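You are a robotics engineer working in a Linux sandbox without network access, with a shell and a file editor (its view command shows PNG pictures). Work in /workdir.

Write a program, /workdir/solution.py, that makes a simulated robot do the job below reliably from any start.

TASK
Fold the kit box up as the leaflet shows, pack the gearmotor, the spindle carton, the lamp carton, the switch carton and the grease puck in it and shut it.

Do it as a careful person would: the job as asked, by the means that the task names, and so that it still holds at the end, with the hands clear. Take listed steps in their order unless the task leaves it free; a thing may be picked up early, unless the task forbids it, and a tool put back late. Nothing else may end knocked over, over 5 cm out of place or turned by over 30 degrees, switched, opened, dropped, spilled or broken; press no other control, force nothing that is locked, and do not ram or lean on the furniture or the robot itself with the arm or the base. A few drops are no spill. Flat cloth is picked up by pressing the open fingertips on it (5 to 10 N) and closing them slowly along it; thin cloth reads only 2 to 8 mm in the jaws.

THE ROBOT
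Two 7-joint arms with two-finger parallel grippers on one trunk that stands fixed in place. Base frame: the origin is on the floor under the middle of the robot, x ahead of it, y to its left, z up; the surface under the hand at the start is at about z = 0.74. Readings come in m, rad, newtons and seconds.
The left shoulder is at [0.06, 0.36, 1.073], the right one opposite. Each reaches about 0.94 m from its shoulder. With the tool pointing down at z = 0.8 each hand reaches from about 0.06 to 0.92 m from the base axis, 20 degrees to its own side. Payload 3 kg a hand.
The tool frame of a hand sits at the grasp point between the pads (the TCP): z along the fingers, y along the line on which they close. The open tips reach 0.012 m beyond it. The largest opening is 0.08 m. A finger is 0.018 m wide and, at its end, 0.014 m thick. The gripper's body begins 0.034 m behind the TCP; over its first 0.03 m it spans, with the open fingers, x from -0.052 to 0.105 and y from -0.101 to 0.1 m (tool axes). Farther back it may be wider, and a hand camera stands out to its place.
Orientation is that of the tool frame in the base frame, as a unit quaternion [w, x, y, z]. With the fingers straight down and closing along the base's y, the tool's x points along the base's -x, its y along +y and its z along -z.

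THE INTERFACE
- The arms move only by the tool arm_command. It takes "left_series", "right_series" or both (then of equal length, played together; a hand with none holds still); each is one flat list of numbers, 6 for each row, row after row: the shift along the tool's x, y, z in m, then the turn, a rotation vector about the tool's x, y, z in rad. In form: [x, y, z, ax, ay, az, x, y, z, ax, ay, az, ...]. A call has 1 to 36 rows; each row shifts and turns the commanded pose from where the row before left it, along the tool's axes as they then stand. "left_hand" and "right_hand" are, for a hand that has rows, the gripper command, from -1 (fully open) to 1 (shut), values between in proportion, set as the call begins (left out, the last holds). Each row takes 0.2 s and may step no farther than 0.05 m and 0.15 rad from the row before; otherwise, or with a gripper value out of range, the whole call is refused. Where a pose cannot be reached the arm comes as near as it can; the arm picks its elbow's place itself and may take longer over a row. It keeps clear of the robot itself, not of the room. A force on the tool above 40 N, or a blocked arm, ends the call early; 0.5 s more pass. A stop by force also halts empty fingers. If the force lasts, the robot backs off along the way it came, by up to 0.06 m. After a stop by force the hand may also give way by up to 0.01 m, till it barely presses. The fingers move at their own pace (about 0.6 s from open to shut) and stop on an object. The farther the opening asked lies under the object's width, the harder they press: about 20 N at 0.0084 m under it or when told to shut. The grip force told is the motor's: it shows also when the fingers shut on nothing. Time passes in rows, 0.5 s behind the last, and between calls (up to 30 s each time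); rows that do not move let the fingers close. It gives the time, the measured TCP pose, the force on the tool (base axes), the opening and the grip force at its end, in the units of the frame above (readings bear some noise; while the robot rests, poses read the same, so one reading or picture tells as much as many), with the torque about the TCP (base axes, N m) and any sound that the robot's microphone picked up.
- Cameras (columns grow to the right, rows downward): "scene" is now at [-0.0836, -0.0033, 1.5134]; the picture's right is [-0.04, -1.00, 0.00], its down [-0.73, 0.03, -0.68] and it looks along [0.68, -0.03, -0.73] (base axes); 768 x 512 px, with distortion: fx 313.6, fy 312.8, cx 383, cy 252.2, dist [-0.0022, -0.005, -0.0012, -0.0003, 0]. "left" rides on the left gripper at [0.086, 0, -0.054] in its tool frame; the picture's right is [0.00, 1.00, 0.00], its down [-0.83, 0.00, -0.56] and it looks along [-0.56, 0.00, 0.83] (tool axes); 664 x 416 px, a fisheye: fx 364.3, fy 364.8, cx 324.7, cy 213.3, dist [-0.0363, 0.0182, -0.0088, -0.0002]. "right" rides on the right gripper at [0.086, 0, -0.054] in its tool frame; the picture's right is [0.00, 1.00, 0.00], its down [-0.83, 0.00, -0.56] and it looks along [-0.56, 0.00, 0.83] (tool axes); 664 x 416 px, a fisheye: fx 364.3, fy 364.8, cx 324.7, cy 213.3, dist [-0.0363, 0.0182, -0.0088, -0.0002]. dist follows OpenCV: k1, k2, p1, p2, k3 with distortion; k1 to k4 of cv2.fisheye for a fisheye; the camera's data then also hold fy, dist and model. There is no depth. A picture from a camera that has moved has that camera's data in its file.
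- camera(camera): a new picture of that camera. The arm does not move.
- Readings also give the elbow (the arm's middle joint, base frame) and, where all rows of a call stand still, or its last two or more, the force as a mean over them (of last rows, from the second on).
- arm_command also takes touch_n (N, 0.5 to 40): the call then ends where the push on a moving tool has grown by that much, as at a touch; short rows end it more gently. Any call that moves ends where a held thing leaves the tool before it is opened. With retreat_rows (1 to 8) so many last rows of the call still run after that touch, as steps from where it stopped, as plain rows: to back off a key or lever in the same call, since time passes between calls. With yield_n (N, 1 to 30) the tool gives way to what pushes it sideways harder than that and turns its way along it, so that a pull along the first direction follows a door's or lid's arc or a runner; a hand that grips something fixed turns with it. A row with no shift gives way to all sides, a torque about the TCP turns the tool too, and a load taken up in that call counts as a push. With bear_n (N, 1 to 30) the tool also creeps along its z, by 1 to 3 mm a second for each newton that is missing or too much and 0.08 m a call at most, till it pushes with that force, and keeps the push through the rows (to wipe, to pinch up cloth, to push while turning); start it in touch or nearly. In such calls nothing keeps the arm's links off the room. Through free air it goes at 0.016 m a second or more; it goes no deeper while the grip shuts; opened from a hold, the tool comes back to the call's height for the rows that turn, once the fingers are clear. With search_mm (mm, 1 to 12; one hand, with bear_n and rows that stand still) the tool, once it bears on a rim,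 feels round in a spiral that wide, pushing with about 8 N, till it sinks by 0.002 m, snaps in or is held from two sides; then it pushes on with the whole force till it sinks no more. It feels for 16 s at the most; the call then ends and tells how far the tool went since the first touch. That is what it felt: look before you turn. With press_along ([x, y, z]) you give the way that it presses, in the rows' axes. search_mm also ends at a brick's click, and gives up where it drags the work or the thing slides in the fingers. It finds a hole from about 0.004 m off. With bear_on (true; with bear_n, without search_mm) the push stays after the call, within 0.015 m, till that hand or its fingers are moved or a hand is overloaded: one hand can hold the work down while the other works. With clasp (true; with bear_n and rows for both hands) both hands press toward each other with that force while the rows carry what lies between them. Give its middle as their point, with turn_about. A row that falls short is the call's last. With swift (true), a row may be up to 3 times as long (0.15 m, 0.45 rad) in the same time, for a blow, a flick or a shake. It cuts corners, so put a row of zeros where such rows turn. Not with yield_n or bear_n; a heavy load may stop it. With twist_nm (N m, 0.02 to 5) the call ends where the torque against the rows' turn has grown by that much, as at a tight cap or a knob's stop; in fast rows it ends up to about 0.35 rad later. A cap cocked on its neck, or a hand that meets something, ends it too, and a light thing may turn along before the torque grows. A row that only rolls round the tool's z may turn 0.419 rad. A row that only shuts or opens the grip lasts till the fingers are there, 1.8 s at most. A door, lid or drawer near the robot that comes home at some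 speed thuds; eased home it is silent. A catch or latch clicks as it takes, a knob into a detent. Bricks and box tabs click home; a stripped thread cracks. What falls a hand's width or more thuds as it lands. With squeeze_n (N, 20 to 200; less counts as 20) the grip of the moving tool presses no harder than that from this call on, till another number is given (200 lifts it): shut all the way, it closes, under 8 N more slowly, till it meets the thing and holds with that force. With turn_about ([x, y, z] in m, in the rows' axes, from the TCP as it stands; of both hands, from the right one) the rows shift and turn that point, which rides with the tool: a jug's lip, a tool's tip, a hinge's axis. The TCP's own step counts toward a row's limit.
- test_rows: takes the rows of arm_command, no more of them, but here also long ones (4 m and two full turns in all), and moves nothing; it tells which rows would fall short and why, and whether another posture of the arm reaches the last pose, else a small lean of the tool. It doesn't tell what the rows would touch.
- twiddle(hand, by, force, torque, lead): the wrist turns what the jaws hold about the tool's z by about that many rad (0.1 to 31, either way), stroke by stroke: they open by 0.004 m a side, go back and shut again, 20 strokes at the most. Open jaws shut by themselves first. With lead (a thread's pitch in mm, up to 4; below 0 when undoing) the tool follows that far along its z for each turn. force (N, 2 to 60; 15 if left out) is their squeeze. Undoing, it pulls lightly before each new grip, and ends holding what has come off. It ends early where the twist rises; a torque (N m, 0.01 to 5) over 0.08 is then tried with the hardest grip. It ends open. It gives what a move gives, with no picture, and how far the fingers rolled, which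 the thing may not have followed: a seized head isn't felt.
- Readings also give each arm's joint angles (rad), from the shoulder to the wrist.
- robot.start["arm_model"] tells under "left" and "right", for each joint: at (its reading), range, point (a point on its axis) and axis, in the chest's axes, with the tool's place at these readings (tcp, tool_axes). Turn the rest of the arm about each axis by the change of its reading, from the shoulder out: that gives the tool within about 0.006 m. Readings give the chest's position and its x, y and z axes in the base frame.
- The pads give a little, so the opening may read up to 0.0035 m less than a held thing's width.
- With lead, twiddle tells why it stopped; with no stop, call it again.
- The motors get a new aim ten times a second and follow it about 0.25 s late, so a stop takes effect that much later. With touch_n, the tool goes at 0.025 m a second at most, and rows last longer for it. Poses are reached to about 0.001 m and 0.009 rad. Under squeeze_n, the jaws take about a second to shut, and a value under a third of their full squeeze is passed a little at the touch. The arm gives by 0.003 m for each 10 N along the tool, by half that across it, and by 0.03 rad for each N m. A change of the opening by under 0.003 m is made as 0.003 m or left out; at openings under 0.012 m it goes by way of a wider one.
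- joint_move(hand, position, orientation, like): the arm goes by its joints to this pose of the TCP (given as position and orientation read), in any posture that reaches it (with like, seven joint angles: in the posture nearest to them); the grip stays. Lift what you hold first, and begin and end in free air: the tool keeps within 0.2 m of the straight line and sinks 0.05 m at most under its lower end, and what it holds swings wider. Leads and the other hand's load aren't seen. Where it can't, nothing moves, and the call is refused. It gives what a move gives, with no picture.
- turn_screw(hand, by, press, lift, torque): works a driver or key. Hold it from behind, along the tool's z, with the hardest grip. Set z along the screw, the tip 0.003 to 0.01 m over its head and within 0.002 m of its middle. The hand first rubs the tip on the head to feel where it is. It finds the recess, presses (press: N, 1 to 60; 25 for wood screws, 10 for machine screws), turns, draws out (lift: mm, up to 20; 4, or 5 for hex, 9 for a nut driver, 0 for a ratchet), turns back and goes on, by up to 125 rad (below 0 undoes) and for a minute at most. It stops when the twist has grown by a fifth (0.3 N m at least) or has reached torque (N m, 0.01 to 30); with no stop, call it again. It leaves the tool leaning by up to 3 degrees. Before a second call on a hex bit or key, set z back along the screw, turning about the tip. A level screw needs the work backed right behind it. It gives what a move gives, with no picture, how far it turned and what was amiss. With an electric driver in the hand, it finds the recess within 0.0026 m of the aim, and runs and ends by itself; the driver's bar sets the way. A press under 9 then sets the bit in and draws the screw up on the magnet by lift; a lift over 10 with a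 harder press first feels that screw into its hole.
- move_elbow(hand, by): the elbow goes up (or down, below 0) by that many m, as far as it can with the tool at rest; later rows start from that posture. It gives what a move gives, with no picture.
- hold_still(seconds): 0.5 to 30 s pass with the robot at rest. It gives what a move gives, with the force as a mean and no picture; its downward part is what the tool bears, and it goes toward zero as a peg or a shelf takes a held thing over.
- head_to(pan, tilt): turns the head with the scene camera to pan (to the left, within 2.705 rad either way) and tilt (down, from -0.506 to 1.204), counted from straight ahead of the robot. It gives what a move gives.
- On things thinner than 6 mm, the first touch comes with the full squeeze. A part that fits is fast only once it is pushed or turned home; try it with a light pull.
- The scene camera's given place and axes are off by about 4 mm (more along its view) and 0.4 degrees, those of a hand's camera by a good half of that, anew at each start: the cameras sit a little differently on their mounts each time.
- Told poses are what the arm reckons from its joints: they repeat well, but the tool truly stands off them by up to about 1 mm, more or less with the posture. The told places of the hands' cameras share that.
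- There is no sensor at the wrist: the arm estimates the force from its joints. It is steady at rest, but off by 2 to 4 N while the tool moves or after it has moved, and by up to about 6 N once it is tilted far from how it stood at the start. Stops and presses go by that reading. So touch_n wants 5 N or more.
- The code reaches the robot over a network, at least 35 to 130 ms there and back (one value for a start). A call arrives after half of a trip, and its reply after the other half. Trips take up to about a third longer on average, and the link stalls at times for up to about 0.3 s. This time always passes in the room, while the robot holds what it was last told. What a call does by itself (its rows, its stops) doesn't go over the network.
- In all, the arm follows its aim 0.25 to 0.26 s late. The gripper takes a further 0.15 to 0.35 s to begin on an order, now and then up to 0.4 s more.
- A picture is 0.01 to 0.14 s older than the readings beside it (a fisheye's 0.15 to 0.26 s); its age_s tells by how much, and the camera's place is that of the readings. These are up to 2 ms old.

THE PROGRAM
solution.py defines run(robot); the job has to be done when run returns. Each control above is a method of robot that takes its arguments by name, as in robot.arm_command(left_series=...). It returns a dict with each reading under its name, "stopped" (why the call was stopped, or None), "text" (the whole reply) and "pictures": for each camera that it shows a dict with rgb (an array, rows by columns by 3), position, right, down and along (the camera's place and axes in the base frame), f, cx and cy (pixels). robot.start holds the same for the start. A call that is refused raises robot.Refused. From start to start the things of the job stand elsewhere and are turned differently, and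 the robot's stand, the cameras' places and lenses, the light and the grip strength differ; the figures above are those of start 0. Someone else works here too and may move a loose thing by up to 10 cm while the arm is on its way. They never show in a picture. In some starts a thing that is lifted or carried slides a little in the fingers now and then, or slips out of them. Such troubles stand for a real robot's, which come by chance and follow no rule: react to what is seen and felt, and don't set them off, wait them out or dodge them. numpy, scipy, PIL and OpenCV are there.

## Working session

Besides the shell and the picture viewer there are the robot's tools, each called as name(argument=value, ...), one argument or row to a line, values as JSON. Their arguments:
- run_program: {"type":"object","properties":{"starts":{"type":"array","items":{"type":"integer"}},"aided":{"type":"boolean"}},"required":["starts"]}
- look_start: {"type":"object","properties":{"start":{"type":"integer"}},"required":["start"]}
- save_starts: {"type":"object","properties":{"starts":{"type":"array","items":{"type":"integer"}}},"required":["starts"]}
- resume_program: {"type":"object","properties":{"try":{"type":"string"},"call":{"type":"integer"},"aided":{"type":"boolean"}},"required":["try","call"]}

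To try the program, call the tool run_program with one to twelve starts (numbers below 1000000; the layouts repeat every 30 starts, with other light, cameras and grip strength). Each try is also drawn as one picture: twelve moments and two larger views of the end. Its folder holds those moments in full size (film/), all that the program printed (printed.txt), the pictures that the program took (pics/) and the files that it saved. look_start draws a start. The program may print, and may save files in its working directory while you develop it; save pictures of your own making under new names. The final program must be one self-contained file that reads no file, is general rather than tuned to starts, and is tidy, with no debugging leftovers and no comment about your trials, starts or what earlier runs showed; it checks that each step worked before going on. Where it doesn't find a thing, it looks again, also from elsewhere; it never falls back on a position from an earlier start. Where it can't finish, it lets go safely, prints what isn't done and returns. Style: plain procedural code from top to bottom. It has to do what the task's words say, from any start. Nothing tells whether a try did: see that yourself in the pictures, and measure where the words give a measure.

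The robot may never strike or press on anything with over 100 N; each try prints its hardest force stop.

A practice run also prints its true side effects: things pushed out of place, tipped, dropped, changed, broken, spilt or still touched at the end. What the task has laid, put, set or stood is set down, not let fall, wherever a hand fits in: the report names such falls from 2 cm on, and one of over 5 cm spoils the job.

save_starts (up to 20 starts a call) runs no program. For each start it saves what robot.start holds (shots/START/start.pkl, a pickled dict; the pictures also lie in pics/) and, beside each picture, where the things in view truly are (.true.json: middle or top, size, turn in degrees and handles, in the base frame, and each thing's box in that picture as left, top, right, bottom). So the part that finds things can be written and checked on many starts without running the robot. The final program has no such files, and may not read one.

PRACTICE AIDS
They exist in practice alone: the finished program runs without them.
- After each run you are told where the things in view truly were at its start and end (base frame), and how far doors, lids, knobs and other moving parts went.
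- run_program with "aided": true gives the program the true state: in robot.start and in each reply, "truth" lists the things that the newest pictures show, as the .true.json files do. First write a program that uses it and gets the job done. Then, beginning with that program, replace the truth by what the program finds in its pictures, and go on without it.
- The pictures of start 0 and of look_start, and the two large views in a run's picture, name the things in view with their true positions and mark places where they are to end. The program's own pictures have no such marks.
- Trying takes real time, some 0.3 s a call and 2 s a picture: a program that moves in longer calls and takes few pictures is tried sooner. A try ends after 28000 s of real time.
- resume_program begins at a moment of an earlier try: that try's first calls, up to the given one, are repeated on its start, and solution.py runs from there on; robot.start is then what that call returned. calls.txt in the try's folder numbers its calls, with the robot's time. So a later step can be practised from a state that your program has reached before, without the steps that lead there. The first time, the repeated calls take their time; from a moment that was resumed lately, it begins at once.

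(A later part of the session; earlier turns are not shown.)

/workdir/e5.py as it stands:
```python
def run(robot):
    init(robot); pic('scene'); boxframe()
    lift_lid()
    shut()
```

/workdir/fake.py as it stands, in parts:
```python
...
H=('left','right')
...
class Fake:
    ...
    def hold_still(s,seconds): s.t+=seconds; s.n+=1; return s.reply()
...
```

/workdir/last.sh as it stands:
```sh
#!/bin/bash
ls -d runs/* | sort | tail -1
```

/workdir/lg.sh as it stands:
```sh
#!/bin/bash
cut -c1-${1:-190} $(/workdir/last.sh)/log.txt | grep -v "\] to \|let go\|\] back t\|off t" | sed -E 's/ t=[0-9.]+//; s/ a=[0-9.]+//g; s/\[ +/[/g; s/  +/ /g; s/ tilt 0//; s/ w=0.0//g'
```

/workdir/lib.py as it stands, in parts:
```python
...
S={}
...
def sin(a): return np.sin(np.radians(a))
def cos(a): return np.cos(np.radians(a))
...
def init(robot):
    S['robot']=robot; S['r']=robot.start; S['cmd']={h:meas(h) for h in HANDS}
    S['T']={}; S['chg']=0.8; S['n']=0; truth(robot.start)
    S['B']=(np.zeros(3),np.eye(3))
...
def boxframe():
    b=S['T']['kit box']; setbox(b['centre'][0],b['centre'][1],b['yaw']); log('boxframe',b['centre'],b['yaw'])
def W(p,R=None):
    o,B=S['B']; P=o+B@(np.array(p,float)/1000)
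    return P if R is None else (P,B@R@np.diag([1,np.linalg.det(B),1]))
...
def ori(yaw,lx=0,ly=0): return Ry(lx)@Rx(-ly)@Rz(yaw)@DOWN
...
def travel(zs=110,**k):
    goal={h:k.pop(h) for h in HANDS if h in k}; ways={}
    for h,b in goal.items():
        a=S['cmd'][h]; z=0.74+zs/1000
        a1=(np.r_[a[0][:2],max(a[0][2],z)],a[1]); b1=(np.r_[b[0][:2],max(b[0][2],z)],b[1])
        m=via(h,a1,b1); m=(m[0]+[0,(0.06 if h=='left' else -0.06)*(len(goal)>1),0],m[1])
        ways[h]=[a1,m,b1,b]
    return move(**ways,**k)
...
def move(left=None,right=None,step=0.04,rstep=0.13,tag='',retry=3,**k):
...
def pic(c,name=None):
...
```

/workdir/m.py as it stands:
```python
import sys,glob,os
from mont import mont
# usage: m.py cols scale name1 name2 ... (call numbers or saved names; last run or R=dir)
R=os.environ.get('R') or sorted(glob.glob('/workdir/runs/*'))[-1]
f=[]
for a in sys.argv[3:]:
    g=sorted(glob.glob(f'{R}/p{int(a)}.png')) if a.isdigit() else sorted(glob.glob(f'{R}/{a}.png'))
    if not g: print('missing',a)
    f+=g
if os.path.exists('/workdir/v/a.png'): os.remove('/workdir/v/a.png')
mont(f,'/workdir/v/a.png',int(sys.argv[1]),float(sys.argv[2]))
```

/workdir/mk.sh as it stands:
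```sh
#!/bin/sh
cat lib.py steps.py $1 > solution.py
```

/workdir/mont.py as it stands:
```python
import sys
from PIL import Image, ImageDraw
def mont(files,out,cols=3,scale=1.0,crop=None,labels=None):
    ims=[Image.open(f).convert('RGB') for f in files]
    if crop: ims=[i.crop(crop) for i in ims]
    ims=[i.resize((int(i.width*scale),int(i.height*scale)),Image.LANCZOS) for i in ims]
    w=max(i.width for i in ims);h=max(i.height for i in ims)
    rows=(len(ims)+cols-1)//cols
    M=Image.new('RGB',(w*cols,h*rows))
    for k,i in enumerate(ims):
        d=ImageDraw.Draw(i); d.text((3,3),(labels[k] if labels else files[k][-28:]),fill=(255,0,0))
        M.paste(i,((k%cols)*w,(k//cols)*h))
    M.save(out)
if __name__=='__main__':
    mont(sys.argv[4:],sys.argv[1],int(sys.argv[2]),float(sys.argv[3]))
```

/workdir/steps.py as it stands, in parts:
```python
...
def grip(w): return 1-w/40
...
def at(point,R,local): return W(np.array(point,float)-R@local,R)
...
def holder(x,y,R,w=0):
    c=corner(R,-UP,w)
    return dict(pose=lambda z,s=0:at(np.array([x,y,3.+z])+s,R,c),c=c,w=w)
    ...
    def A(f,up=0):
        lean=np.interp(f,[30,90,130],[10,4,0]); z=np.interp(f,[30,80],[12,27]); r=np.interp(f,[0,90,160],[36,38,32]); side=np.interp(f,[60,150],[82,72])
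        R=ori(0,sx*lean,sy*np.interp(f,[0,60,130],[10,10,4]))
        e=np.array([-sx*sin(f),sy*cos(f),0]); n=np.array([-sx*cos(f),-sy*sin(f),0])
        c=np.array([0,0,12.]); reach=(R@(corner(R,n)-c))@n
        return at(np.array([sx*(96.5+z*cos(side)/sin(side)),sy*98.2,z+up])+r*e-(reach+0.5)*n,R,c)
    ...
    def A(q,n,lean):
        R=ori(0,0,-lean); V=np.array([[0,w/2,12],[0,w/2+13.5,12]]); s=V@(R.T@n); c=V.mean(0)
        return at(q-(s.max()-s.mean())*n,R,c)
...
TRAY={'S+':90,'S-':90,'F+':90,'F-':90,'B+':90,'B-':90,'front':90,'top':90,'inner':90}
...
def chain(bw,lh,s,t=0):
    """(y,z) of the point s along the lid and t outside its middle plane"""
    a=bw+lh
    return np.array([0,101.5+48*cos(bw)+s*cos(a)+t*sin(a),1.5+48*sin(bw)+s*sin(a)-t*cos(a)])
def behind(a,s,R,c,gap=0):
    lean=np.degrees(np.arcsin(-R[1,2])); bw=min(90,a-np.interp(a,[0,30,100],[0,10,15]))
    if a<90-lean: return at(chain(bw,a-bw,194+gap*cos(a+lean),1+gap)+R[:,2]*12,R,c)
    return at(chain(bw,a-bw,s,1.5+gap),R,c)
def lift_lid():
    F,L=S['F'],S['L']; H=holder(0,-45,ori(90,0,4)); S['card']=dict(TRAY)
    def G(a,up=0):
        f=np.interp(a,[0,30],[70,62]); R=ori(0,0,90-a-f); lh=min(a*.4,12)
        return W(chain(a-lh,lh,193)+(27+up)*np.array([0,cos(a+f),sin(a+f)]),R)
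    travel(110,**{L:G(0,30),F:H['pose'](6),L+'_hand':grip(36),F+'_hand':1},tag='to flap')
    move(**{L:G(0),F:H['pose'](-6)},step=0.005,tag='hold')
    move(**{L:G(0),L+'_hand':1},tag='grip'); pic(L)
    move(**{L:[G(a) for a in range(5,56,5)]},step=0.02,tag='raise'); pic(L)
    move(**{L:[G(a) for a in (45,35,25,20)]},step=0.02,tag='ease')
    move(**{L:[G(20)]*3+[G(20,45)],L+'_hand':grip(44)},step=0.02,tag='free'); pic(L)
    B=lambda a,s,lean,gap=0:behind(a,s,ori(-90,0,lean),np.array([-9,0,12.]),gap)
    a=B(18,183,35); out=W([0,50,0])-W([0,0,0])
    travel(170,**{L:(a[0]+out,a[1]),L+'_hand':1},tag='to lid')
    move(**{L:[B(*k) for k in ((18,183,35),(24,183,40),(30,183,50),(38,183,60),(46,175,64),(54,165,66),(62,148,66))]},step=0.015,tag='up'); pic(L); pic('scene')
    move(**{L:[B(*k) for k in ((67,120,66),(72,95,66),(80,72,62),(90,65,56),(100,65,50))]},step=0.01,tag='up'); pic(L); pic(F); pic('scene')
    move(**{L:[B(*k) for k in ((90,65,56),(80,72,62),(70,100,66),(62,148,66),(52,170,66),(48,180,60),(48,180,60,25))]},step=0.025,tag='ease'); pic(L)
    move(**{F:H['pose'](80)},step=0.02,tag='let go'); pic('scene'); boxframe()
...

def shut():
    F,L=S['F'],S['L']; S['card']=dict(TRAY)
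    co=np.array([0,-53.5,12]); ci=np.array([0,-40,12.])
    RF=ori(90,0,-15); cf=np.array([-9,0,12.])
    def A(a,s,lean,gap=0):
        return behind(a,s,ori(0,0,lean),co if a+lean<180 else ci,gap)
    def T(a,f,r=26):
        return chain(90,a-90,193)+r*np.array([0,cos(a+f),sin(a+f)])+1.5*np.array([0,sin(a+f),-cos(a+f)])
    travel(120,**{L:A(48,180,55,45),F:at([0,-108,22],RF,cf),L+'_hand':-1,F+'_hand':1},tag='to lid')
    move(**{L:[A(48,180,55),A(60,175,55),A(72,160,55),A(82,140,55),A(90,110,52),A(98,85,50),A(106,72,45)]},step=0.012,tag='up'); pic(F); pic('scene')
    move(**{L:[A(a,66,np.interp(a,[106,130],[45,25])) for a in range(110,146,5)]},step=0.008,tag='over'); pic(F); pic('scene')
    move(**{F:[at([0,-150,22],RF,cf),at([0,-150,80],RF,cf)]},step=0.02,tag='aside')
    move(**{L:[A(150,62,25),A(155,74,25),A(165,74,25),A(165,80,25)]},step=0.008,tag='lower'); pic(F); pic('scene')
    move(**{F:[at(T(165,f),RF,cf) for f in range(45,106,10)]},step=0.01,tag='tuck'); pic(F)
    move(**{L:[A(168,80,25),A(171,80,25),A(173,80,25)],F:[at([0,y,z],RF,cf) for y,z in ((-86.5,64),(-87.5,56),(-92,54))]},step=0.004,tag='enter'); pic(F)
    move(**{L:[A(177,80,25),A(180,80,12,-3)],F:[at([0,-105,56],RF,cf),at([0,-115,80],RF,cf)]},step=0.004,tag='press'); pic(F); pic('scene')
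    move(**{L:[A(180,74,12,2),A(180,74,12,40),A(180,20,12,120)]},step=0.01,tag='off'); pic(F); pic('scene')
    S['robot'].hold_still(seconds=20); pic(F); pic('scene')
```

View /workdir/runs/047_start4/film.png

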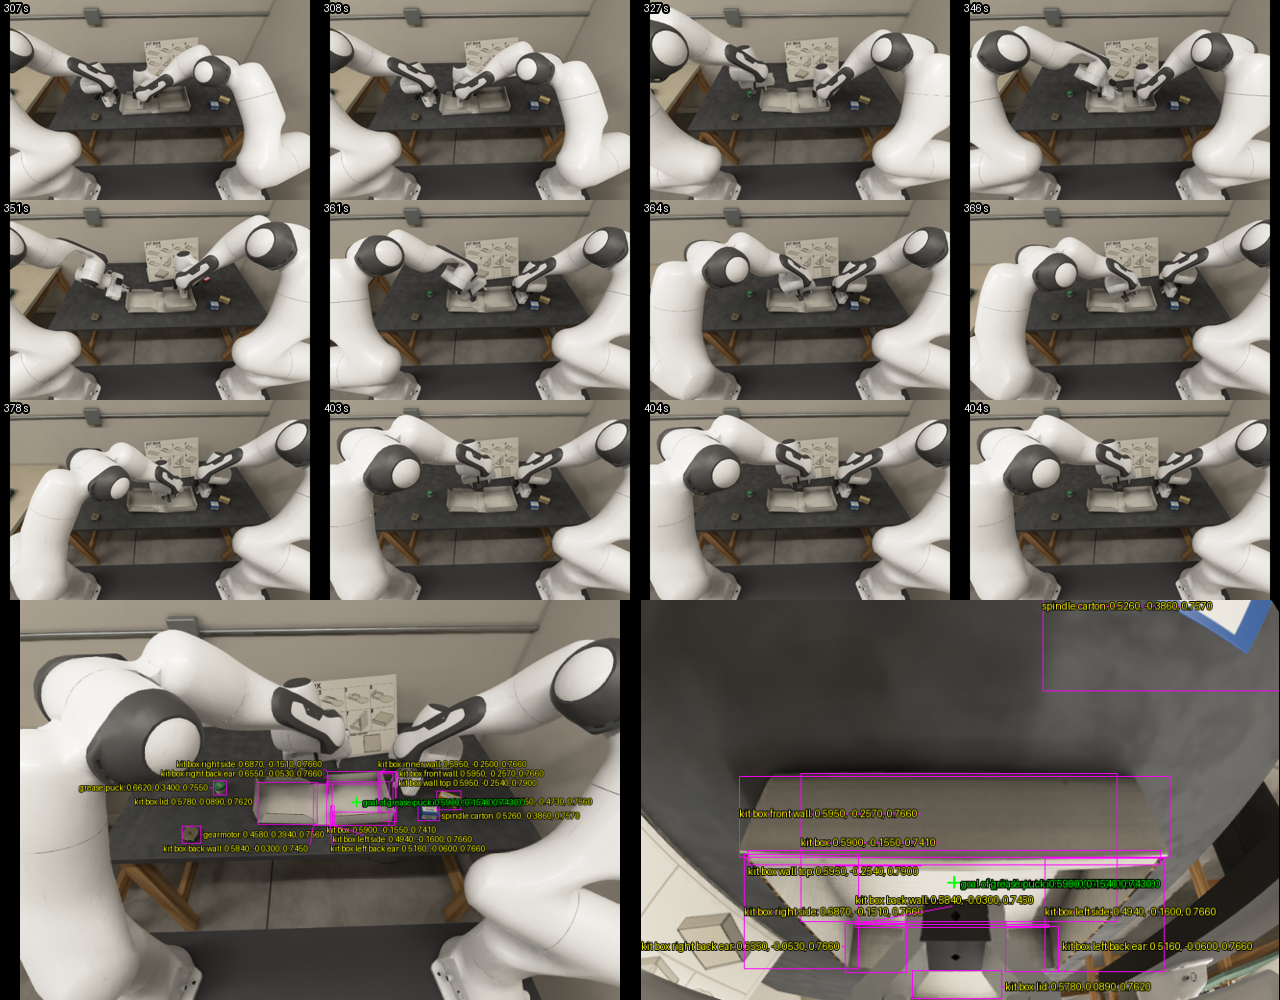

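```bash
cd /workdir
python3 - <<'E'
s=open('steps.py').read()
a=s.index("    move(**{L:[G(a) for a in range(5,56,5)]}"); b=s.index('PLACES=')
s=s[:a]+'''    move(**{L:[G(a) for a in range(5,61,5)]},step=0.02,tag='raise'); pic(L)
    move(**{L:[G(a) for a in (50,40,30,20,14)]},step=0.02,tag='ease')
    move(**{L:[G(14)]*3+[G(14,45)],L+'_hand':grip(44)},step=0.02,tag='free'); pic(L)
    B=lambda a,s,lean,gap=0:behind(a,s,ori(90,0,lean),np.array([9,0,12.]),gap)
    a=B(6.5,183,55); out=W([0,55,0])-W([0,0,0])
    travel(130,**{L:(a[0]+out,a[1]),L+'_hand':1},tag='to lid'); pic(L)
    move(**{L:[B(*k) for k in ((6.5,183,55),(12,183,60),(20,181,70),(30,175,80),(40,165,84),(50,150,86),(60,130,86))]},step=0.015,tag='up'); pic(L); pic('scene')
    move(**{L:[B(*k) for k in ((66,112,86),(72,90,86),(80,72,82),(90,65,74),(100,65,66))]},step=0.01,tag='up'); pic(L); pic(F); pic('scene')
    move(**{L:[B(*k) for k in ((90,65,74),(80,72,82),(72,90,86),(60,130,86),(50,150,86),(40,165,84),(35,175,80),(35,215,80,15))]},step=0.025,tag='ease'); pic(L)
    move(**{F:H['pose'](80)},step=0.02,tag='let go'); pic('scene'); boxframe()
'''+s[b:]
s=s.replace("L:A(48,180,55,45)","L:A(34,225,55,10)").replace("[A(48,180,55),A(60,175,55)","[A(36,183,55),A(48,180,55),A(60,175,55)")
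open('steps.py','w').write(s)
E
./mk.sh e5.py; J=044_start4:999 python3 fake.py 4 0.588 -0.117 3 -v
```

```text
2 to flap aa 104 ha 105 hh 81 tab 52 lim 67 q6 31 card 3 err 0 
3 hold aa 284 ha 272 hh 999 tab 24 lim 70 q6 25 card -5 err 0 BAD
4 grip aa 284 ha 272 hh 999 tab 24 lim 72 q6 25 card -5 err 0 BAD
6 raise aa 109 ha 67 hh 153 tab 37 lim 71 q6 27 card -5 err 0 BAD
8 ease aa 125 ha 82 hh 160 tab 45 lim 71 q6 39 card -5 err 0 BAD
9 free aa 262 ha 248 hh 246 tab 45 lim 69 q6 39 card -5 err 0 BAD
11 to lid aa 280 ha 250 hh 999 tab 0 lim 69 q6 50 card -5 err 0 BAD
13 up aa 282 ha 199 hh 200 tab 0 lim 87 q6 52 card -5 err 0 BAD
16 up aa 170 ha 97 hh 93 tab 45 lim 91 q6 52 card -5 err 0 BAD
20 ease aa 184 ha 107 hh 102 tab 45 lim 85 q6 52 card -5 err 0 BAD
22 let go aa 414 ha 331 hh 328 tab 59 lim 85 q6 54 card 8 err 0 
24 to lid aa 424 ha 348 hh 331 tab 14 lim 76 q6 37 card 13 err 0 
25 up aa 226 ha 172 hh 166 tab 21 lim 77 q6 35 card 13 err 0 
28 over aa 137 ha 131 hh 119 tab 44 lim 82 q6 33 card 13 err 0 
31 aside aa 148 ha 141 hh 132 tab 44 lim 78 q6 36 card 26 err 0 
32 lower aa 134 ha 148 hh 111 tab 52 lim 78 q6 35 card 44 err 0 
35 tuck aa 83 ha 86 hh 48 tab 54 lim 78 q6 35 card 44 err 0 
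37 enter aa 82 ha 83 hh 47 tab 43 lim 80 q6 34 card 33 err 0 
39 press aa 87 ha 90 hh 55 tab 39 lim 79 q6 33 card 29 err 0 
42 off aa 90 ha 98 hh 65 tab 68 lim 79 q6 47 card 42 err 0 
calls 47 time 82
```

```bash
cd /workdir && sed -i 's/a=B(6.5,183,55)/a=B(7.5,183,45)/; s/((6.5,183,55),(12,183,60),(20,181,70)/((7.5,183,45),(12,183,55),(20,181,70)/' steps.py && ./mk.sh e5.py; J=044_start4:999 python3 fake.py 4 0.588 -0.117 3 -v | sed -n 7,8p
```

```text
11 to lid aa 280 ha 250 hh 999 tab 15 lim 69 q6 50 card -5 err 0 BAD
13 up aa 282 ha 199 hh 200 tab 15 lim 83 q6 52 card -5 err 0 BAD
```

resume_program(
  try="044_start4",
  call=183,
  aided=true,
)

```text
start 4: the program ran to its end; ended at 406 s after 50 calls; force stops 4, the hardest at 69 N; side effects: none; picture: runs/048_start4/film.png
truly, at the start (base frame, m): kit box middle [0.568, -0.111, 0.741], turned 3.0 degrees; gearmotor middle [0.458, 0.394, 0.756], turned -148.0 degrees; kit box inside top [0.568, -0.11, 0.743], turned 3.0 degrees; spindle carton middle [0.526, -0.386, 0.757], turned -97.0 degrees; lamp carton middle [0.575, -0.473, 0.756], turned -122.0 degrees; switch carton middle [0.801, -0.406, 0.751], turned 125.0 degrees; grease puck middle [0.662, 0.34, 0.755], turned 50.0 degrees; kit box left front ear middle [0.453, -0.244, 0.741], turned to -0.0 degrees (shut 90.0, open 0.0); kit box inner wall middle [0.576, -0.291, 0.741], turned to 0.0 degrees (shut 90.0, open 0.0); kit box wall top middle [0.575, -0.264, 0.741], turned to 0.0 degrees (shut 90.0, open 0.0); kit box front wall middle [0.574, -0.237, 0.741], turned to -0.0 degrees (shut 90.0, open 0.0); kit box left back ear middle [0.441, 0.008, 0.741], turned to 0.0 degrees (shut 90.0, open 0.0); kit box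 left lid wing middle [0.445, 0.133, 0.741], turned to 0.0 degrees (shut 90.0, open 0.0); kit box left side middle [0.447, -0.117, 0.741], turned to 0.0 degrees (shut 90.0, open 0.0); kit box back wall middle [0.562, 0.014, 0.741], turned to -0.0 degrees (shut 90.0, open 0.0); kit box lid middle [0.556, 0.135, 0.741], turned to 0.0 degrees (shut 90.0, open 0.0)
truly, at the end (base frame, m): kit box middle [0.589, -0.355, 0.759], turned 1.0 degrees; gearmotor middle [0.458, 0.394, 0.756], turned -148.0 degrees; kit box inside top [0.589, -0.353, 0.76], turned 1.0 degrees; spindle carton middle [0.522, -0.48, 0.757], turned -89.0 degrees; lamp carton middle [0.577, -0.489, 0.756], turned -119.0 degrees; switch carton middle [0.801, -0.406, 0.751], turned 125.0 degrees; grease puck middle [0.662, 0.34, 0.755], turned 50.0 degrees; kit box back wall middle [0.588, -0.231, 0.746], turned to 20.0 degrees (shut 90.0, open 0.0); kit box right back ear middle [0.658, -0.252, 0.766], turned to 87.5 degrees (shut 90.0, open 0.0); kit box left back ear middle [0.518, -0.255, 0.766], turned to 89.1 degrees (shut 90.0, open 0.0); kit box lid flap middle [0.585, -0.012, 0.802], turned to 62.9 degrees (shut 90.0, open 0.0); kit box lid middle [0.586, -0.112, 0.766], turned to -0.4 degrees (shut 90.0, open 0.0); kit box right side middle [0.686, -0.35, 0.783], turned to 89.6 degrees (shut 90.0, open 0.0); kit box right lid wing middle [0.676, -0.111, 0.785], turned to 98.7 degrees (shut 90.0, open 0.0); kit box left side middle [0.492, -0.352, 0.783], turned to 89.6 degrees (shut 90.0, open 0.0); kit box left lid wing middle [0.497, -0.113, 0.785], turned to 97.6 degrees (shut 90.0, open 0.0)
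truly, parts that move: kit box left front ear turns from 90 (shut) to 0 (open) degrees: -0 at the start, -0 to 89.6 on the way, 89.6 at the end; kit box inner wall turns from 90 (shut) to 0 (open) degrees: 0 at the start, 0 to 89.7 on the way, 85.7 at the end; kit box wall top turns from 90 (shut) to 0 (open) degrees: 0 at the start, 0 to 93.5 on the way, 93.5 at the end; kit box front wall turns from 90 (shut) to 0 (open) degrees: -0 at the start, -0 to 89.5 on the way, 89.4 at the end; kit box left back ear turns from 90 (shut) to 0 (open) degrees: 0 at the start, 0 to 89.4 on the way, 89.1 at the end; kit box left lid wing turns from 90 (shut) to 0 (open) degrees: 0 at the start, 0 to 97.7 on the way, 97.6 at the end; kit box left side turns from 90 (shut) to 0 (open) degrees: 0 at the start, 0 to 89.6 on the way, 89.6 at the end; kit box back wall turns from 90 (shut) to 0 (open) degrees: -0 at the start, -0 to 87.8 on the way, 20 at the end
```

```bash
cd /workdir && ./lg.sh 220; grep STOP runs/048_start4/log.txt | cut -c1-300
```

```text
[1] pic scene: LF=63, RLW=99, LLW=98, RBE=87, LBE=89, RS=89, LS=89, IW=90 box [586. -111. 741.] yaw 3.0
boxframe [0.586, -0.111, 0.741] 3.0
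[3] hold l: p=[-0.5 352. 27.1] e=[-0.5 0.3 0.2] F=[0 0 -2] w=36.0 r: p=[0.8 -53.2 15.2] e=[0.8 -0.1 5.6] F=[-1 -2 14] 
[4] grip l: p=[-0.6 352.2 27.6] e=[-0.6 0.5 0.7] F=[1 0 -2] w=2.6 
[5] pic left: LF=70, FW=89, WT=90, RFE=90 box [1. -0.1 1. ] yaw 3.0
[6] raise l: p=[-0.8 216.1 227.2] e=[-0.8 0.3 -0. ] F=[2 4 1] w=2.6 
[7] pic left: LF=62, L=15 box [1.1 0.9 1. ] yaw 3.0
[8] ease l: p=[-0.1 341. 82.6] e=[-0.1 0.2 0.8] F=[0 0 0] w=2.6 
[9] free l: p=[-0.6 348.7 126.5] e=[-0.6 0.3 0.3] F=[1 1 -2] w=43.9 
[10] pic left: LF=63, LFE=90, L=1 box [1. -0.1 1. ] yaw 3.0
[12] pic left: BW=12 box [1. -0.1 1. ] yaw 3.0
[13] up l: p=[-0.6 213.5 139.5] e=[-0.6 0.9 -1.3] F=[-1 0 -3] 
[14] pic left: L=13, BW=47 box [1. -0.1 1. ] yaw 3.0
[15] pic scene: box [1. -0.1 1. ] yaw 3.0
[16] up l: p=[0.1 110.9 109.2] e=[0.1 0.4 -1. ] F=[-1 0 -2] 
[17] pic left: L=10, BW=88, RBE=89 box [1. -0.1 1. ] yaw 3.0
[18] pic right: box [1. -0.1 1. ] yaw 3.0
[19] pic scene: box [1. -0.1 1. ] yaw 3.0
[20] ease l: p=[-0.6 344.1 124.3] e=[-0.6 0. -0.2] F=[-1 -2 -3] 
[21] pic left: L=2 box [1. -0.1 1. ] yaw 3.0
[23] pic scene: box [1. -0.1 1. ] yaw 3.0
boxframe [0.587, -0.111, 0.741] 3.0
[28] up l: p=[0.6 129.4 90.4] e=[0.6 0. 0.6] F=[-1 0 -2] w=79.9 
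[29] pic right: LF=70, RBE=88, BW=21, L=0, IW=86 box [-5.5 -181. 8. ] yaw 2.0 tilt 3
[30] pic scene: box [-5.5 -181. 8. ] yaw 2.0 tilt 3
[31] over l: p=[-0.1 102.2 77.2] e=[-0.1 0.4 0.3] F=[0 0 -1] w=79.9 
[32] pic right: LF=65, BW=20 box [-6.6 -202.9 12. ] yaw 1.0 tilt 6
[33] pic scene: box [-6.6 -202.9 12. ] yaw 1.0 tilt 6
[34] aside r: p=[-0.8 -161.7 87.5] e=[-0.8 0.1 -1.8] F=[3 0 -2] 
[35] lower l: p=[-0. 66. 66.2] e=[-0. 0.1 0.6] F=[-1 0 -1] w=79.9 
[36] pic right: LF=63 box [-10.6 -239.8 17. ] yaw 1.0 tilt 9
[37] pic scene: box [-10.6 -239.8 17. ] yaw 1.0 tilt 9
[38] tuck r: p=[-0. -97.7 81.8] e=[-0. 0.5 -0.9] F=[1 1 -1] 
[39] pic right: box [-10.6 -239.8 17. ] yaw 1.0 tilt 9
[40] enter l: p=[0.1 64. 55. ] e=[0.1 0.4 0.3] F=[0 0 -2] w=79.9 r: p=[-0.9 -103.2 62.6] e=[-0.9 0.6 -0.7] F=[0 -1 2] 
[41] pic right: box [-10.7 -241.8 22. ] yaw 1.0 tilt 11
[42] press l: p=[0.2 63.5 51.8] e=[0.2 0.4 0.4] F=[0 -1 -2] w=79.9 r: p=[-0.5 -126. 87.6] e=[-0.5 0.8 -1.7] F=[1 2 1] 
[43] pic right: box [-10.8 -243.8 19. ] yaw 1.0 tilt 10
[44] pic scene: box [-10.8 -243.8 19. ] yaw 1.0 tilt 10
[46] pic right: box [-10.8 -243.8 19. ] yaw 1.0 tilt 10
[47] pic scene: box [-10.8 -243.8 19. ] yaw 1.0 tilt 10
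[48] pic right: box [-10.8 -243.8 19. ] yaw 1.0 tilt 10
[49] pic scene: box [-10.8 -243.8 19. ] yaw 1.0 tilt 10
[24] to lid t=352.3 l: p=[  0.1 343.2  91. ] e=[ 0.1 -0.1 14.6] a=0.3 F=[ 0 -2 -4] w=79.9 r: p=[   2.2 -118.5   64.8] e=[ 2.2  1.3 33.5] a=0.4 F=[5 2 4] w=0.3 STOP stopped in row 18 (right hand): the force on the tool passed its limit at 40 N (the readin 
[25] to lid t=354.6 l: p=[  0.2 342.8  85.5] e=[ 0.2 -0.5  9.1] a=0.3 F=[ 0 -1 -3] w=79.9 r: p=[   1.8 -120.7   64.7] e=[ 1.8 -0.9 33.4] a=0.5 F=[3 1 3] w=0.0 STOP stopped in row 9 (right hand): the force on the tool passed its limit at 69 N (the reading 
[26] to lid t=356.0 l: p=[  0.3 342.7  85.9] e=[ 0.3 -0.6  9.5] a=0.3 F=[ 0 -1 -3] w=79.9 r: p=[   2.6 -119.8   64.5] e=[ 2.6 -0.  33.2] a=0.6 F=[-1  0  8] w=0.0 STOP stopped in row 4 (right hand): the force on the tool passed its limit at 59 N (the reading 
[27] to lid t=357.2 l: p=[ -0.1 342.3  85.7] e=[-0.1 -1.   9.3] a=0.3 F=[ 0 -2 -3] w=79.9 r: p=[   3.8 -120.    64.5] e=[ 3.8 -0.2 33.2] a=0.9 F=[0 0 8] w=0.0 STOP stopped in row 4 (right hand): the force on the tool passed its limit at 46 N (the reading 
```

View /workdir/runs/048_start4/film.png

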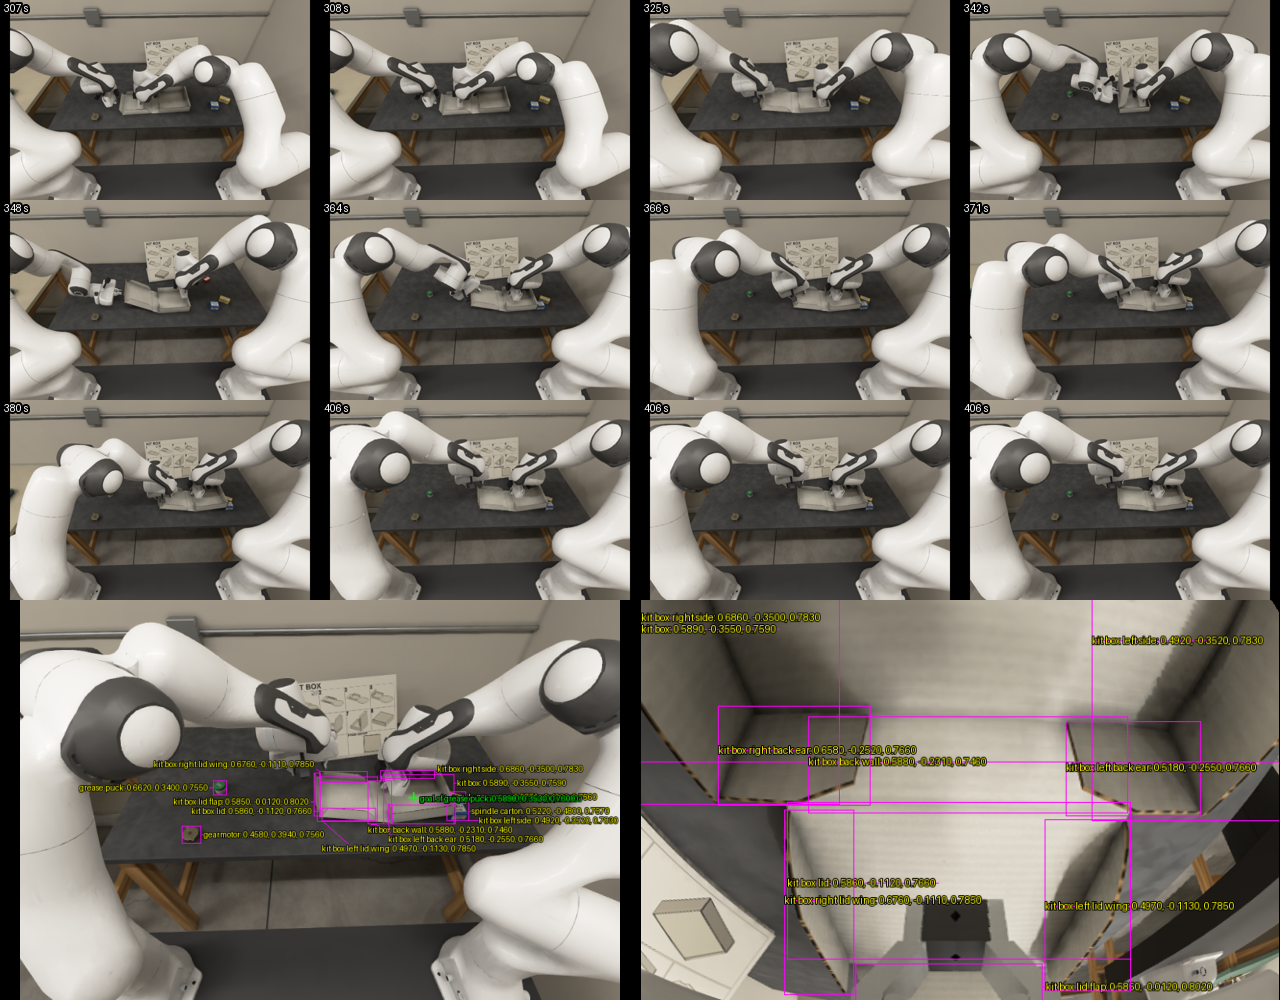

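```bash
cd /workdir
python3 - <<'E'
s=open('steps.py').read()
a=s.index('def shut()')
s=s[:a]+'''def shut():
    F,L=S['F'],S['L']; S['card']=dict(TRAY); H=holder(0,-45,ori(90,0,4))
    ci=np.array([0,-40,12.]); RF=ori(90,0,-15); cf=np.array([-9,0,12.])
    B=lambda a,s,lean,gap=0:behind(a,s,ori(90,0,lean),np.array([9,0,12.]),gap)
    def A(a,s,lean,gap=0,yaw=0,c=ci): return behind(a,s,ori(yaw,0,lean),c,gap)
    def T(a,f,r=26):
        return chain(90,a-90,193)+r*np.array([0,cos(a+f),sin(a+f)])+1.5*np.array([0,sin(a+f),-cos(a+f)])
    a=B(14,183,58); out=W([0,55,0])-W([0,0,0])
    travel(130,**{L:(a[0]+out,a[1]),L+'_hand':1,F:H['pose'](6),F+'_hand':1},tag='to lid')
    move(**{F:H['pose'](-4)},step=0.005,tag='hold')
    move(**{L:[B(*k) for k in ((14,183,58),(20,181,70),(30,175,80),(40,165,84),(50,150,86),(60,130,86),(66,112,86),(72,90,86),(80,72,82),(90,65,74),(100,65,66))]},step=0.015,tag='up'); pic(L)
    move(**{F:[H['pose'](70),at([0,-112,70],RF,cf),at([0,-112,22],RF,cf),at([0,-104,22],RF,cf)]},step=0.015,tag='stop'); pic(L)
    move(**{L:[B(a,np.interp(a,[100,155],[65,45]),np.interp(a,[100,155],[66,25])) for a in range(105,156,5)]},step=0.008,rstep=0.06,tag='over'); pic(F); pic(L); pic('scene')
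    c=np.array([0,0,12.])
    move(**{L:[A(155,36,25,0,y,c) for y in (90,45,0)],F:[at([0,-150,22],RF,cf),at([0,-150,80],RF,cf)]},step=0.02,tag='turn'); pic(F)
    move(**{L:[A(155,74,25)]*3,L+'_hand':-1},step=0.008,tag='open'); pic(F)
    move(**{L:[A(165,74,25),A(165,80,25)]},step=0.008,tag='lower'); pic(F); pic('scene')
    move(**{F:[at(T(165,f),RF,cf) for f in range(45,106,10)]},step=0.01,tag='tuck'); pic(F)
    move(**{L:[A(168,80,25),A(171,80,25),A(173,80,25)],F:[at([0,y,z],RF,cf) for y,z in ((-86.5,64),(-87.5,56),(-92,54))]},step=0.004,tag='enter'); pic(F)
    move(**{L:[A(177,80,25),A(180,80,12,-3)],F:[at([0,-105,56],RF,cf),at([0,-115,80],RF,cf)]},step=0.004,tag='press'); pic(F); pic('scene')
    move(**{L:[A(180,74,12,2),A(180,74,12,40),A(180,20,12,120)]},step=0.01,tag='off'); pic(F); pic('scene')
    S['robot'].hold_still(seconds=20); pic(F); pic('scene')
'''
open('steps.py','w').write(s)
open('e6.py','w').write("def run(robot):\n    init(robot); pic('scene'); boxframe()\n    shut()\n")
E
./mk.sh e6.py; sed -n 204,208p runs/048_start4/calls.txt | cut -c1-100; J=048_start4:22 python3 fake.py 4 0.587 -0.111 3 -v
```

```text
204 345.7 s camera
205 347.5 s arm_command
206 347.7 s camera
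207 352.3 s arm_command
208 354.6 s arm_command
2 to lid aa 424 ha 346 hh 329 tab 24 lim 79 q6 55 card 3 err 0 
3 hold aa 453 ha 370 hh 999 tab 24 lim 85 q6 54 card -5 err 0 BAD
4 up aa 170 ha 97 hh 93 tab 24 lim 84 q6 54 card -5 err 0 BAD
6 stop aa 172 ha 97 hh 91 tab 44 lim 80 q6 37 card 8 err 0 
8 over aa 118 ha 96 hh 88 tab 44 lim 47 q6 35 card 9 err 0 
12 turn aa 129 ha 111 hh 102 tab 44 lim 47 q6 30 card 24 err 0 
14 open aa 170 ha 155 hh 122 tab 64 lim 78 q6 30 card 56 err 0 
16 lower aa 162 ha 148 hh 111 tab 54 lim 78 q6 29 card 44 err 0 
19 tuck aa 111 ha 86 hh 48 tab 54 lim 78 q6 29 card 44 err 0 
21 enter aa 110 ha 83 hh 47 tab 43 lim 81 q6 28 card 33 err 0 
23 press aa 114 ha 90 hh 55 tab 39 lim 79 q6 27 card 29 err 0 
26 off aa 115 ha 98 hh 65 tab 68 lim 79 q6 46 card 42 err 0 
calls 31 time 56
```

resume_program(
  try="048_start4",
  call=206,
  aided=true,
)

```text
start 4: the program ran to its end; ended at 413 s after 31 calls; force stops 0; side effects: kit box is still touched; picture: runs/049_start4/film.png
truly, at the start (base frame, m): kit box middle [0.568, -0.111, 0.741], turned 3.0 degrees; gearmotor middle [0.458, 0.394, 0.756], turned -148.0 degrees; kit box inside top [0.568, -0.11, 0.743], turned 3.0 degrees; spindle carton middle [0.526, -0.386, 0.757], turned -97.0 degrees; lamp carton middle [0.575, -0.473, 0.756], turned -122.0 degrees; switch carton middle [0.801, -0.406, 0.751], turned 125.0 degrees; grease puck middle [0.662, 0.34, 0.755], turned 50.0 degrees; kit box left front ear middle [0.453, -0.244, 0.741], turned to -0.0 degrees (shut 90.0, open 0.0); kit box inner wall middle [0.576, -0.291, 0.741], turned to 0.0 degrees (shut 90.0, open 0.0); kit box wall top middle [0.575, -0.264, 0.741], turned to 0.0 degrees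 (shut 90.0, open 0.0); kit box front wall middle [0.574, -0.237, 0.741], turned to -0.0 degrees (shut 90.0, open 0.0); kit box left back ear middle [0.441, 0.008, 0.741], turned to 0.0 degrees (shut 90.0, open 0.0); kit box left lid wing middle [0.445, 0.133, 0.741], turned to 0.0 degrees (shut 90.0, open 0.0); kit box left side middle [0.447, -0.117, 0.741], turned to 0.0 degrees (shut 90.0, open 0.0); kit box back wall middle [0.562, 0.014, 0.741], turned to -0.0 degrees (shut 90.0, open 0.0); kit box lid middle [0.556, 0.135, 0.741], turned to 0.0 degrees (shut 90.0, open 0.0)
truly, at the end (base frame, m): kit box middle [0.249, -0.237, 0.748], turned -60.0 degrees; gearmotor middle [0.458, 0.394, 0.756], turned -148.0 degrees; kit box inside top [0.25, -0.236, 0.749], turned -60.0 degrees; spindle carton middle [0.494, -0.522, 0.757], turned -95.0 degrees; lamp carton middle [0.551, -0.536, 0.756], turned -83.0 degrees; grease puck middle [0.662, 0.34, 0.755], turned 50.0 degrees; kit box right lid wing middle [0.494, -0.189, 0.8], turned to 98.7 degrees (shut 90.0, open 0.0); kit box lid flap middle [0.532, -0.06, 0.812], turned to 62.2 degrees (shut 90.0, open 0.0); kit box lid middle [0.453, -0.115, 0.767], turned to -0.4 degrees (shut 90.0, open 0.0); kit box right back ear middle [0.372, -0.245, 0.762], turned to 87.2 degrees (shut 90.0, open 0.0); kit box left lid wing middle [0.405, -0.037, 0.77], turned to 97.6 degrees (shut 90.0, open 0.0); kit box back wall middle [0.356, -0.178, 0.733], turned to 28.7 degrees (shut 90.0, open 0.0); kit box right side middle [0.299, -0.314, 0.787], turned to 89.2 degrees (shut 90.0, open 0.0); kit box left back ear middle [0.302, -0.126, 0.739], turned to 89.0 degrees (shut 90.0, open 0.0); leaflet middle [0.925, -0.134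, 0.873], turned -81.0 degrees; kit box left side middle [0.203, -0.149, 0.754], turned to 89.2 degrees (shut 90.0, open 0.0)
truly, parts that move: kit box left front ear turns from 90 (shut) to 0 (open) degrees: -0 at the start, -0 to -0 on the way, -0 at the end; kit box inner wall turns from 90 (shut) to 0 (open) degrees: 0 at the start, 0 to 89.7 on the way, 89.7 at the end; kit box wall top turns from 90 (shut) to 0 (open) degrees: 0 at the start, 0 to 89.5 on the way, 89.5 at the end; kit box front wall turns from 90 (shut) to 0 (open) degrees: -0 at the start, -0 to 89.4 on the way, 89.4 at the end; kit box left back ear turns from 90 (shut) to 0 (open) degrees: 0 at the start, 0 to 89.6 on the way, 89 at the end; kit box left lid wing turns from 90 (shut) to 0 (open) degrees: 0 at the start, 0 to 97.7 on the way, 97.6 at the end; kit box left side turns from 90 (shut) to 0 (open) degrees: 0 at the start, 0 to 89.2 on the way, 89.2 at the end; kit box back wall turns from 90 (shut) to 0 (open) degrees: -0 at the start, -0 to 89.4 on the way, 28.7 at the end
```

```bash
cd /workdir && ./lg.sh 220 | head -24;  python3 m.py 3 0.6 5 7 9 10 11 13
```

```text
[1] pic scene: LF=63, WT=90, IW=90, FW=89, L=2, LS=89, RS=89, LLW=98, RLW=99 box [587. -111. 741.] yaw 3.0
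boxframe [0.587, -0.111, 0.741] 3.0
[3] hold r: p=[0.9 -53.8 15.3] e=[0.9 -0.7 3.7] F=[0 -2 10] 
[4] up l: p=[0.6 110.8 111.2] e=[0.6 0.3 1. ] F=[-2 0 -4] 
[5] pic left: L=8, BW=89, LBE=90 box [1. -0.1 1. ] yaw 3.0
[6] stop r: p=[0.8 -116.3 30.9] e=[0.8 -0.5 -0.4] F=[2 0 1] 
[7] pic left: L=2, BW=40, RBE=88 box [2. -134.3 1. ] yaw 3.0
[8] over l: p=[0.5 74.7 78. ] e=[0.5 0.1 1.1] F=[0 0 -2] 
[9] pic right: BW=32, L=1 box [2.1 -227.4 1. ] yaw 4.0
[10] pic left: box [2.1 -227.4 1. ] yaw 4.0
[11] pic scene: box [2.1 -227.4 1. ] yaw 4.0
[12] turn l: p=[1.5 73.9 77.5] e=[1.5 -0.7 0.6] F=[1 -1 0] r: p=[-0.1 -161.6 88.8] e=[-0.1 0.2 -0.5] F=[2 0 2] 
[13] pic right: LF=88, BW=27 box [-295.1 -109.7 4. ] yaw -55.0 tilt 5
[14] open l: p=[2.3 76.2 78. ] e=[2.3 -0.2 1.9] F=[3 0 0] w=79.9 
[15] pic right: LF=86 box [-295.1 -108.7 4. ] yaw -55.0 tilt 5
[16] lower l: p=[0.7 66. 66.3] e=[0.7 0. 0.7] F=[0 0 -1] w=79.9 
[17] pic right: LF=64, L=-0, BW=28 box [-324.2 -110.2 9. ] yaw -58.0 tilt 15
[18] pic scene: LF=63 box [-324.2 -110.2 9. ] yaw -58.0 tilt 15
[19] tuck r: p=[-0.3 -98.8 82. ] e=[-0.3 -0.6 -0.7] F=[3 2 0] 
[20] pic right: box [-325.2 -110.1 9. ] yaw -58.0 tilt 16
[21] enter l: p=[0.9 63.5 55.2] e=[0.9 -0.1 0.5] F=[0 0 -2] w=79.9 r: p=[-0.3 -104.1 63.4] e=[-0.3 -0.3 0.1] F=[0 2 3] 
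[22] pic right: box [-327.2 -110. 9. ] yaw -58.0 tilt 16
[23] press l: p=[1.2 63.3 52.5] e=[1.2 0.2 1.1] F=[-1 0 -1] w=79.9 r: p=[-0.2 -126.7 88.9] e=[-0.2 0.1 -0.4] F=[2 2 1] 
[24] pic right: LF=62 box [-342.2 -109.2 8. ] yaw -60.0 tilt 15
```

```bash
cd /workdir
python3 - <<'E'
s=open('steps.py').read()
a=s.index("    travel(130,**{L:(a[0]+out,a[1]),L+'_hand':1,F:H"); b=s.index("    move(**{F:[at(T(165,f)")
s=s[:a]+'''    RS=ori(90,0,-22)
    travel(130,**{L:(a[0]+out,a[1]),L+'_hand':1,F:at([0,-112,24],RS,cf),F+'_hand':-1},tag='to lid')
    move(**{F:at([0,-103,24],RS,cf)},step=0.005,tag='stop')
    move(**{L:[B(*k) for k in ((14,183,58),(20,181,70),(30,175,80),(40,165,84),(50,150,86),(60,130,86),(66,112,86),(72,90,86),(80,72,82),(90,65,74),(100,65,66))]},step=0.015,tag='up'); pic(L)
    move(**{L:[B(a,np.interp(a,[100,155],[65,45]),np.interp(a,[100,155],[66,25])) for a in range(105,156,5)]},step=0.008,rstep=0.06,tag='over'); pic(F); pic(L); pic('scene')
    c=np.array([0,0,12.])
    move(**{L:[A(155,36,25,0,y,c) for y in (90,45,0)]},step=0.02,tag='turn'); pic(F)
    move(**{L:[A(155,74,25)]*3,L+'_hand':-1},step=0.008,tag='open'); pic(F)
    move(**{L:[A(165,74,25),A(165,80,25)]},step=0.008,tag='lower'); pic(F); pic('scene')
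    move(**{F:[at([0,-135,30],RF,cf),at([0,-135,85],RF,cf)]},step=0.02,tag='aside'); pic(F)
'''+s[b:]
open('steps.py','w').write(s)
E
./mk.sh e6.py; J=048_start4:22 python3 fake.py 4 0.587 -0.111 3
```

```text
calls 31 time 53
```

resume_program(
  try="048_start4",
  call=206,
  aided=true,
)

```text
start 4: the program ran to its end; ended at 409 s after 31 calls; force stops 0; side effects: kit box flap is still touched; picture: runs/050_start4/film.png
truly, at the start (base frame, m): kit box middle [0.568, -0.111, 0.741], turned 3.0 degrees; gearmotor middle [0.458, 0.394, 0.756], turned -148.0 degrees; kit box inside top [0.568, -0.11, 0.743], turned 3.0 degrees; spindle carton middle [0.526, -0.386, 0.757], turned -97.0 degrees; lamp carton middle [0.575, -0.473, 0.756], turned -122.0 degrees; switch carton middle [0.801, -0.406, 0.751], turned 125.0 degrees; grease puck middle [0.662, 0.34, 0.755], turned 50.0 degrees; kit box left front ear middle [0.453, -0.244, 0.741], turned to -0.0 degrees (shut 90.0, open 0.0); kit box inner wall middle [0.576, -0.291, 0.741], turned to 0.0 degrees (shut 90.0, open 0.0); kit box wall top middle [0.575, -0.264, 0.741], turned to 0.0 degrees (shut 90.0, open 0.0); kit box front wall middle [0.574, -0.237, 0.741], turned to -0.0 degrees (shut 90.0, open 0.0); kit box left back ear middle [0.441, 0.008, 0.741], turned to 0.0 degrees (shut 90.0, open 0.0); kit box left lid wing middle [0.445, 0.133, 0.741], turned to 0.0 degrees (shut 90.0, open 0.0); kit box left side middle [0.447, -0.117, 0.741], turned to 0.0 degrees (shut 90.0, open 0.0); kit box back wall middle [0.562, 0.014, 0.741], turned to -0.0 degrees (shut 90.0, open 0.0); kit box lid middle [0.556, 0.135, 0.741], turned to 0.0 degrees (shut 90.0, open 0.0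)
truly, at the end (base frame, m): kit box middle [0.58, -0.12, 0.741], turned 3.0 degrees; gearmotor middle [0.458, 0.394, 0.756], turned -148.0 degrees; kit box inside top [0.58, -0.118, 0.743], turned 3.0 degrees; spindle carton middle [0.526, -0.386, 0.757], turned -97.0 degrees; lamp carton middle [0.575, -0.473, 0.756], turned -122.0 degrees; grease puck middle [0.662, 0.34, 0.755], turned 50.0 degrees; kit box wall top middle [0.585, -0.218, 0.79], turned to 88.5 degrees (shut 90.0, open 0.0); kit box lid flap middle [0.584, -0.205, 0.864], turned to -57.2 degrees (shut 90.0, open 0.0); kit box front wall middle [0.585, -0.221, 0.766], turned to 89.4 degrees (shut 90.0, open 0.0); kit box inner wall middle [0.585, -0.214, 0.766], turned to 90.7 degrees (shut 90.0, open 0.0); kit box lid middle [0.579, -0.107, 0.817], turned to 77.5 degrees (shut 90.0, open 0.0); kit box right lid wing middle [0.669, -0.111, 0.8], turned to 98.6 degrees (shut 90.0, open 0.0); kit box back wall middle [0.574, -0.016, 0.766], turned to 85.8 degrees (shut 90.0, open 0.0); kit box left lid wing middle [0.49, -0.12, 0.8], turned to 97.5 degrees (shut 90.0, open 0.0); kit box right side middle [0.677, -0.115, 0.766], turned to 89.1 degrees (shut 90.0, open 0.0); kit box right back ear middle [0.644, -0.018, 0.766], turned to 89.3 degrees (shut 90.0, open 0.0)
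truly, parts that move: kit box left front ear turns from 90 (shut) to 0 (open) degrees: -0 at the start, -0 to -0 on the way, -0 at the end; kit box inner wall turns from 90 (shut) to 0 (open) degrees: 0 at the start, 0 to 90.7 on the way, 90.7 at the end; kit box wall top turns from 90 (shut) to 0 (open) degrees: 0 at the start, 0 to 89.5 on the way, 88.5 at the end; kit box front wall turns from 90 (shut) to 0 (open) degrees: -0 at the start, -0 to 90.5 on the way, 89.4 at the end; kit box left back ear turns from 90 (shut) to 0 (open) degrees: 0 at the start, 0 to 90.7 on the way, 89.8 at the end; kit box left lid wing turns from 90 (shut) to 0 (open) degrees: 0 at the start, 0 to 97.6 on the way, 97.5 at the end; kit box left side turns from 90 (shut) to 0 (open) degrees: 0 at the start, 0 to 89.2 on the way, 89.1 at the end; kit box back wall turns from 90 (shut) to 0 (open) degrees: -0 at the start, -0 to 91.5 on the way, 85.8 at the end
```

```bash
cd /workdir && ./lg.sh 220;  python3 m.py 3 0.6 7 8 11 13 15 18 20 22 24
```

```text
[1] pic scene: LF=63, WT=90, IW=90, FW=89, L=2, LS=89, RS=89, LLW=98, RLW=99, LBE=89 box [587. -111. 741.] yaw 3.0
boxframe [0.587, -0.111, 0.741] 3.0
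[3] stop r: p=[-0.1 -116.3 30.9] e=[-0.1 -0.4 -0.9] F=[2 -1 0] w=79.9 
[4] up l: p=[1. 111.2 111.5] e=[1. 0.7 1.3] F=[-2 0 -3] 
[5] pic left: L=8, BW=90, RBE=90 box [0. 0. 2.] yaw 3.0
[6] over l: p=[0.9 74.2 82.7] e=[0.9 -0.4 5.8] F=[-2 1 7] 
[7] pic right: L=59, BW=90, LF=61 box [0.1 1. 1. ] yaw 3.0
[8] pic left: box [0.1 1. 1. ] yaw 3.0
[9] pic scene: box [0.1 1. 1. ] yaw 3.0
[10] turn l: p=[3.1 76.1 81.1] e=[3.1 1.6 4.2] F=[3 2 3] 
[11] pic right: box [-9. 0.5 2. ] yaw 5.0
[12] open l: p=[3.7 81.1 78.9] e=[3.7 4.7 2.8] F=[1 12 1] w=78.9 
[13] pic right: FW=90, WT=89, L=58, LF=66 box [-4.3 -4.8 1. ] yaw 3.0
[14] lower l: p=[6. 75. 76.7] e=[6. 9. 11.1] F=[-3 26 18] w=78.2 
[15] pic right: BW=92, LF=62 box [-2.5 -8.9 1. ] yaw 3.0
[16] pic scene: box [-2.5 -8.9 1. ] yaw 3.0
[17] aside r: p=[-0.4 -146.7 93.2] e=[-0.4 0.1 -1.1] F=[2 -1 -1] w=79.9 
[18] pic right: BW=90, LF=-43, L=66, FW=89, IW=91, RBE=91, LBE=91 box [-6.9 -17.7 1. ] yaw 2.0
[19] tuck r: p=[0.7 -99. 83. ] e=[0.7 -0.8 0.3] F=[-1 -2 2] w=79.9 
[20] pic right: LF=-107, BW=89, L=75, RBE=90, LBE=90 box [-7.4 -7.6 1. ] yaw 2.0
[21] enter l: p=[1. 63.9 57.9] e=[1. 0.3 3.2] F=[0 1 0] w=79.9 r: p=[0.6 -103.3 64.9] e=[0.6 0.5 1.6] F=[3 1 7] w=79.9 
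[22] pic right: LF=-106, L=82 box [-7.5 -8.6 1. ] yaw 3.0
[23] press l: p=[1. 62.8 54.1] e=[1. -0.3 2.7] F=[-1 0 2] w=79.9 r: p=[0.2 -127.2 89.1] e=[0.2 -0.4 -0.2] F=[2 -1 0] w=79.9 
[24] pic right: LF=-70, BW=90, L=90 box [-6.5 -9.7 1. ] yaw 3.0
[25] pic scene: box [-6.5 -9.7 1. ] yaw 3.0
[27] pic right: LF=-57, L=78, BW=86 box [-7.5 -8.6 1. ] yaw 3.0
[28] pic scene: box [-7.5 -8.6 1. ] yaw 3.0
[29] pic right: box [-7.5 -8.6 1. ] yaw 3.0
[30] pic scene: box [-7.5 -8.6 1. ] yaw 3.0
```

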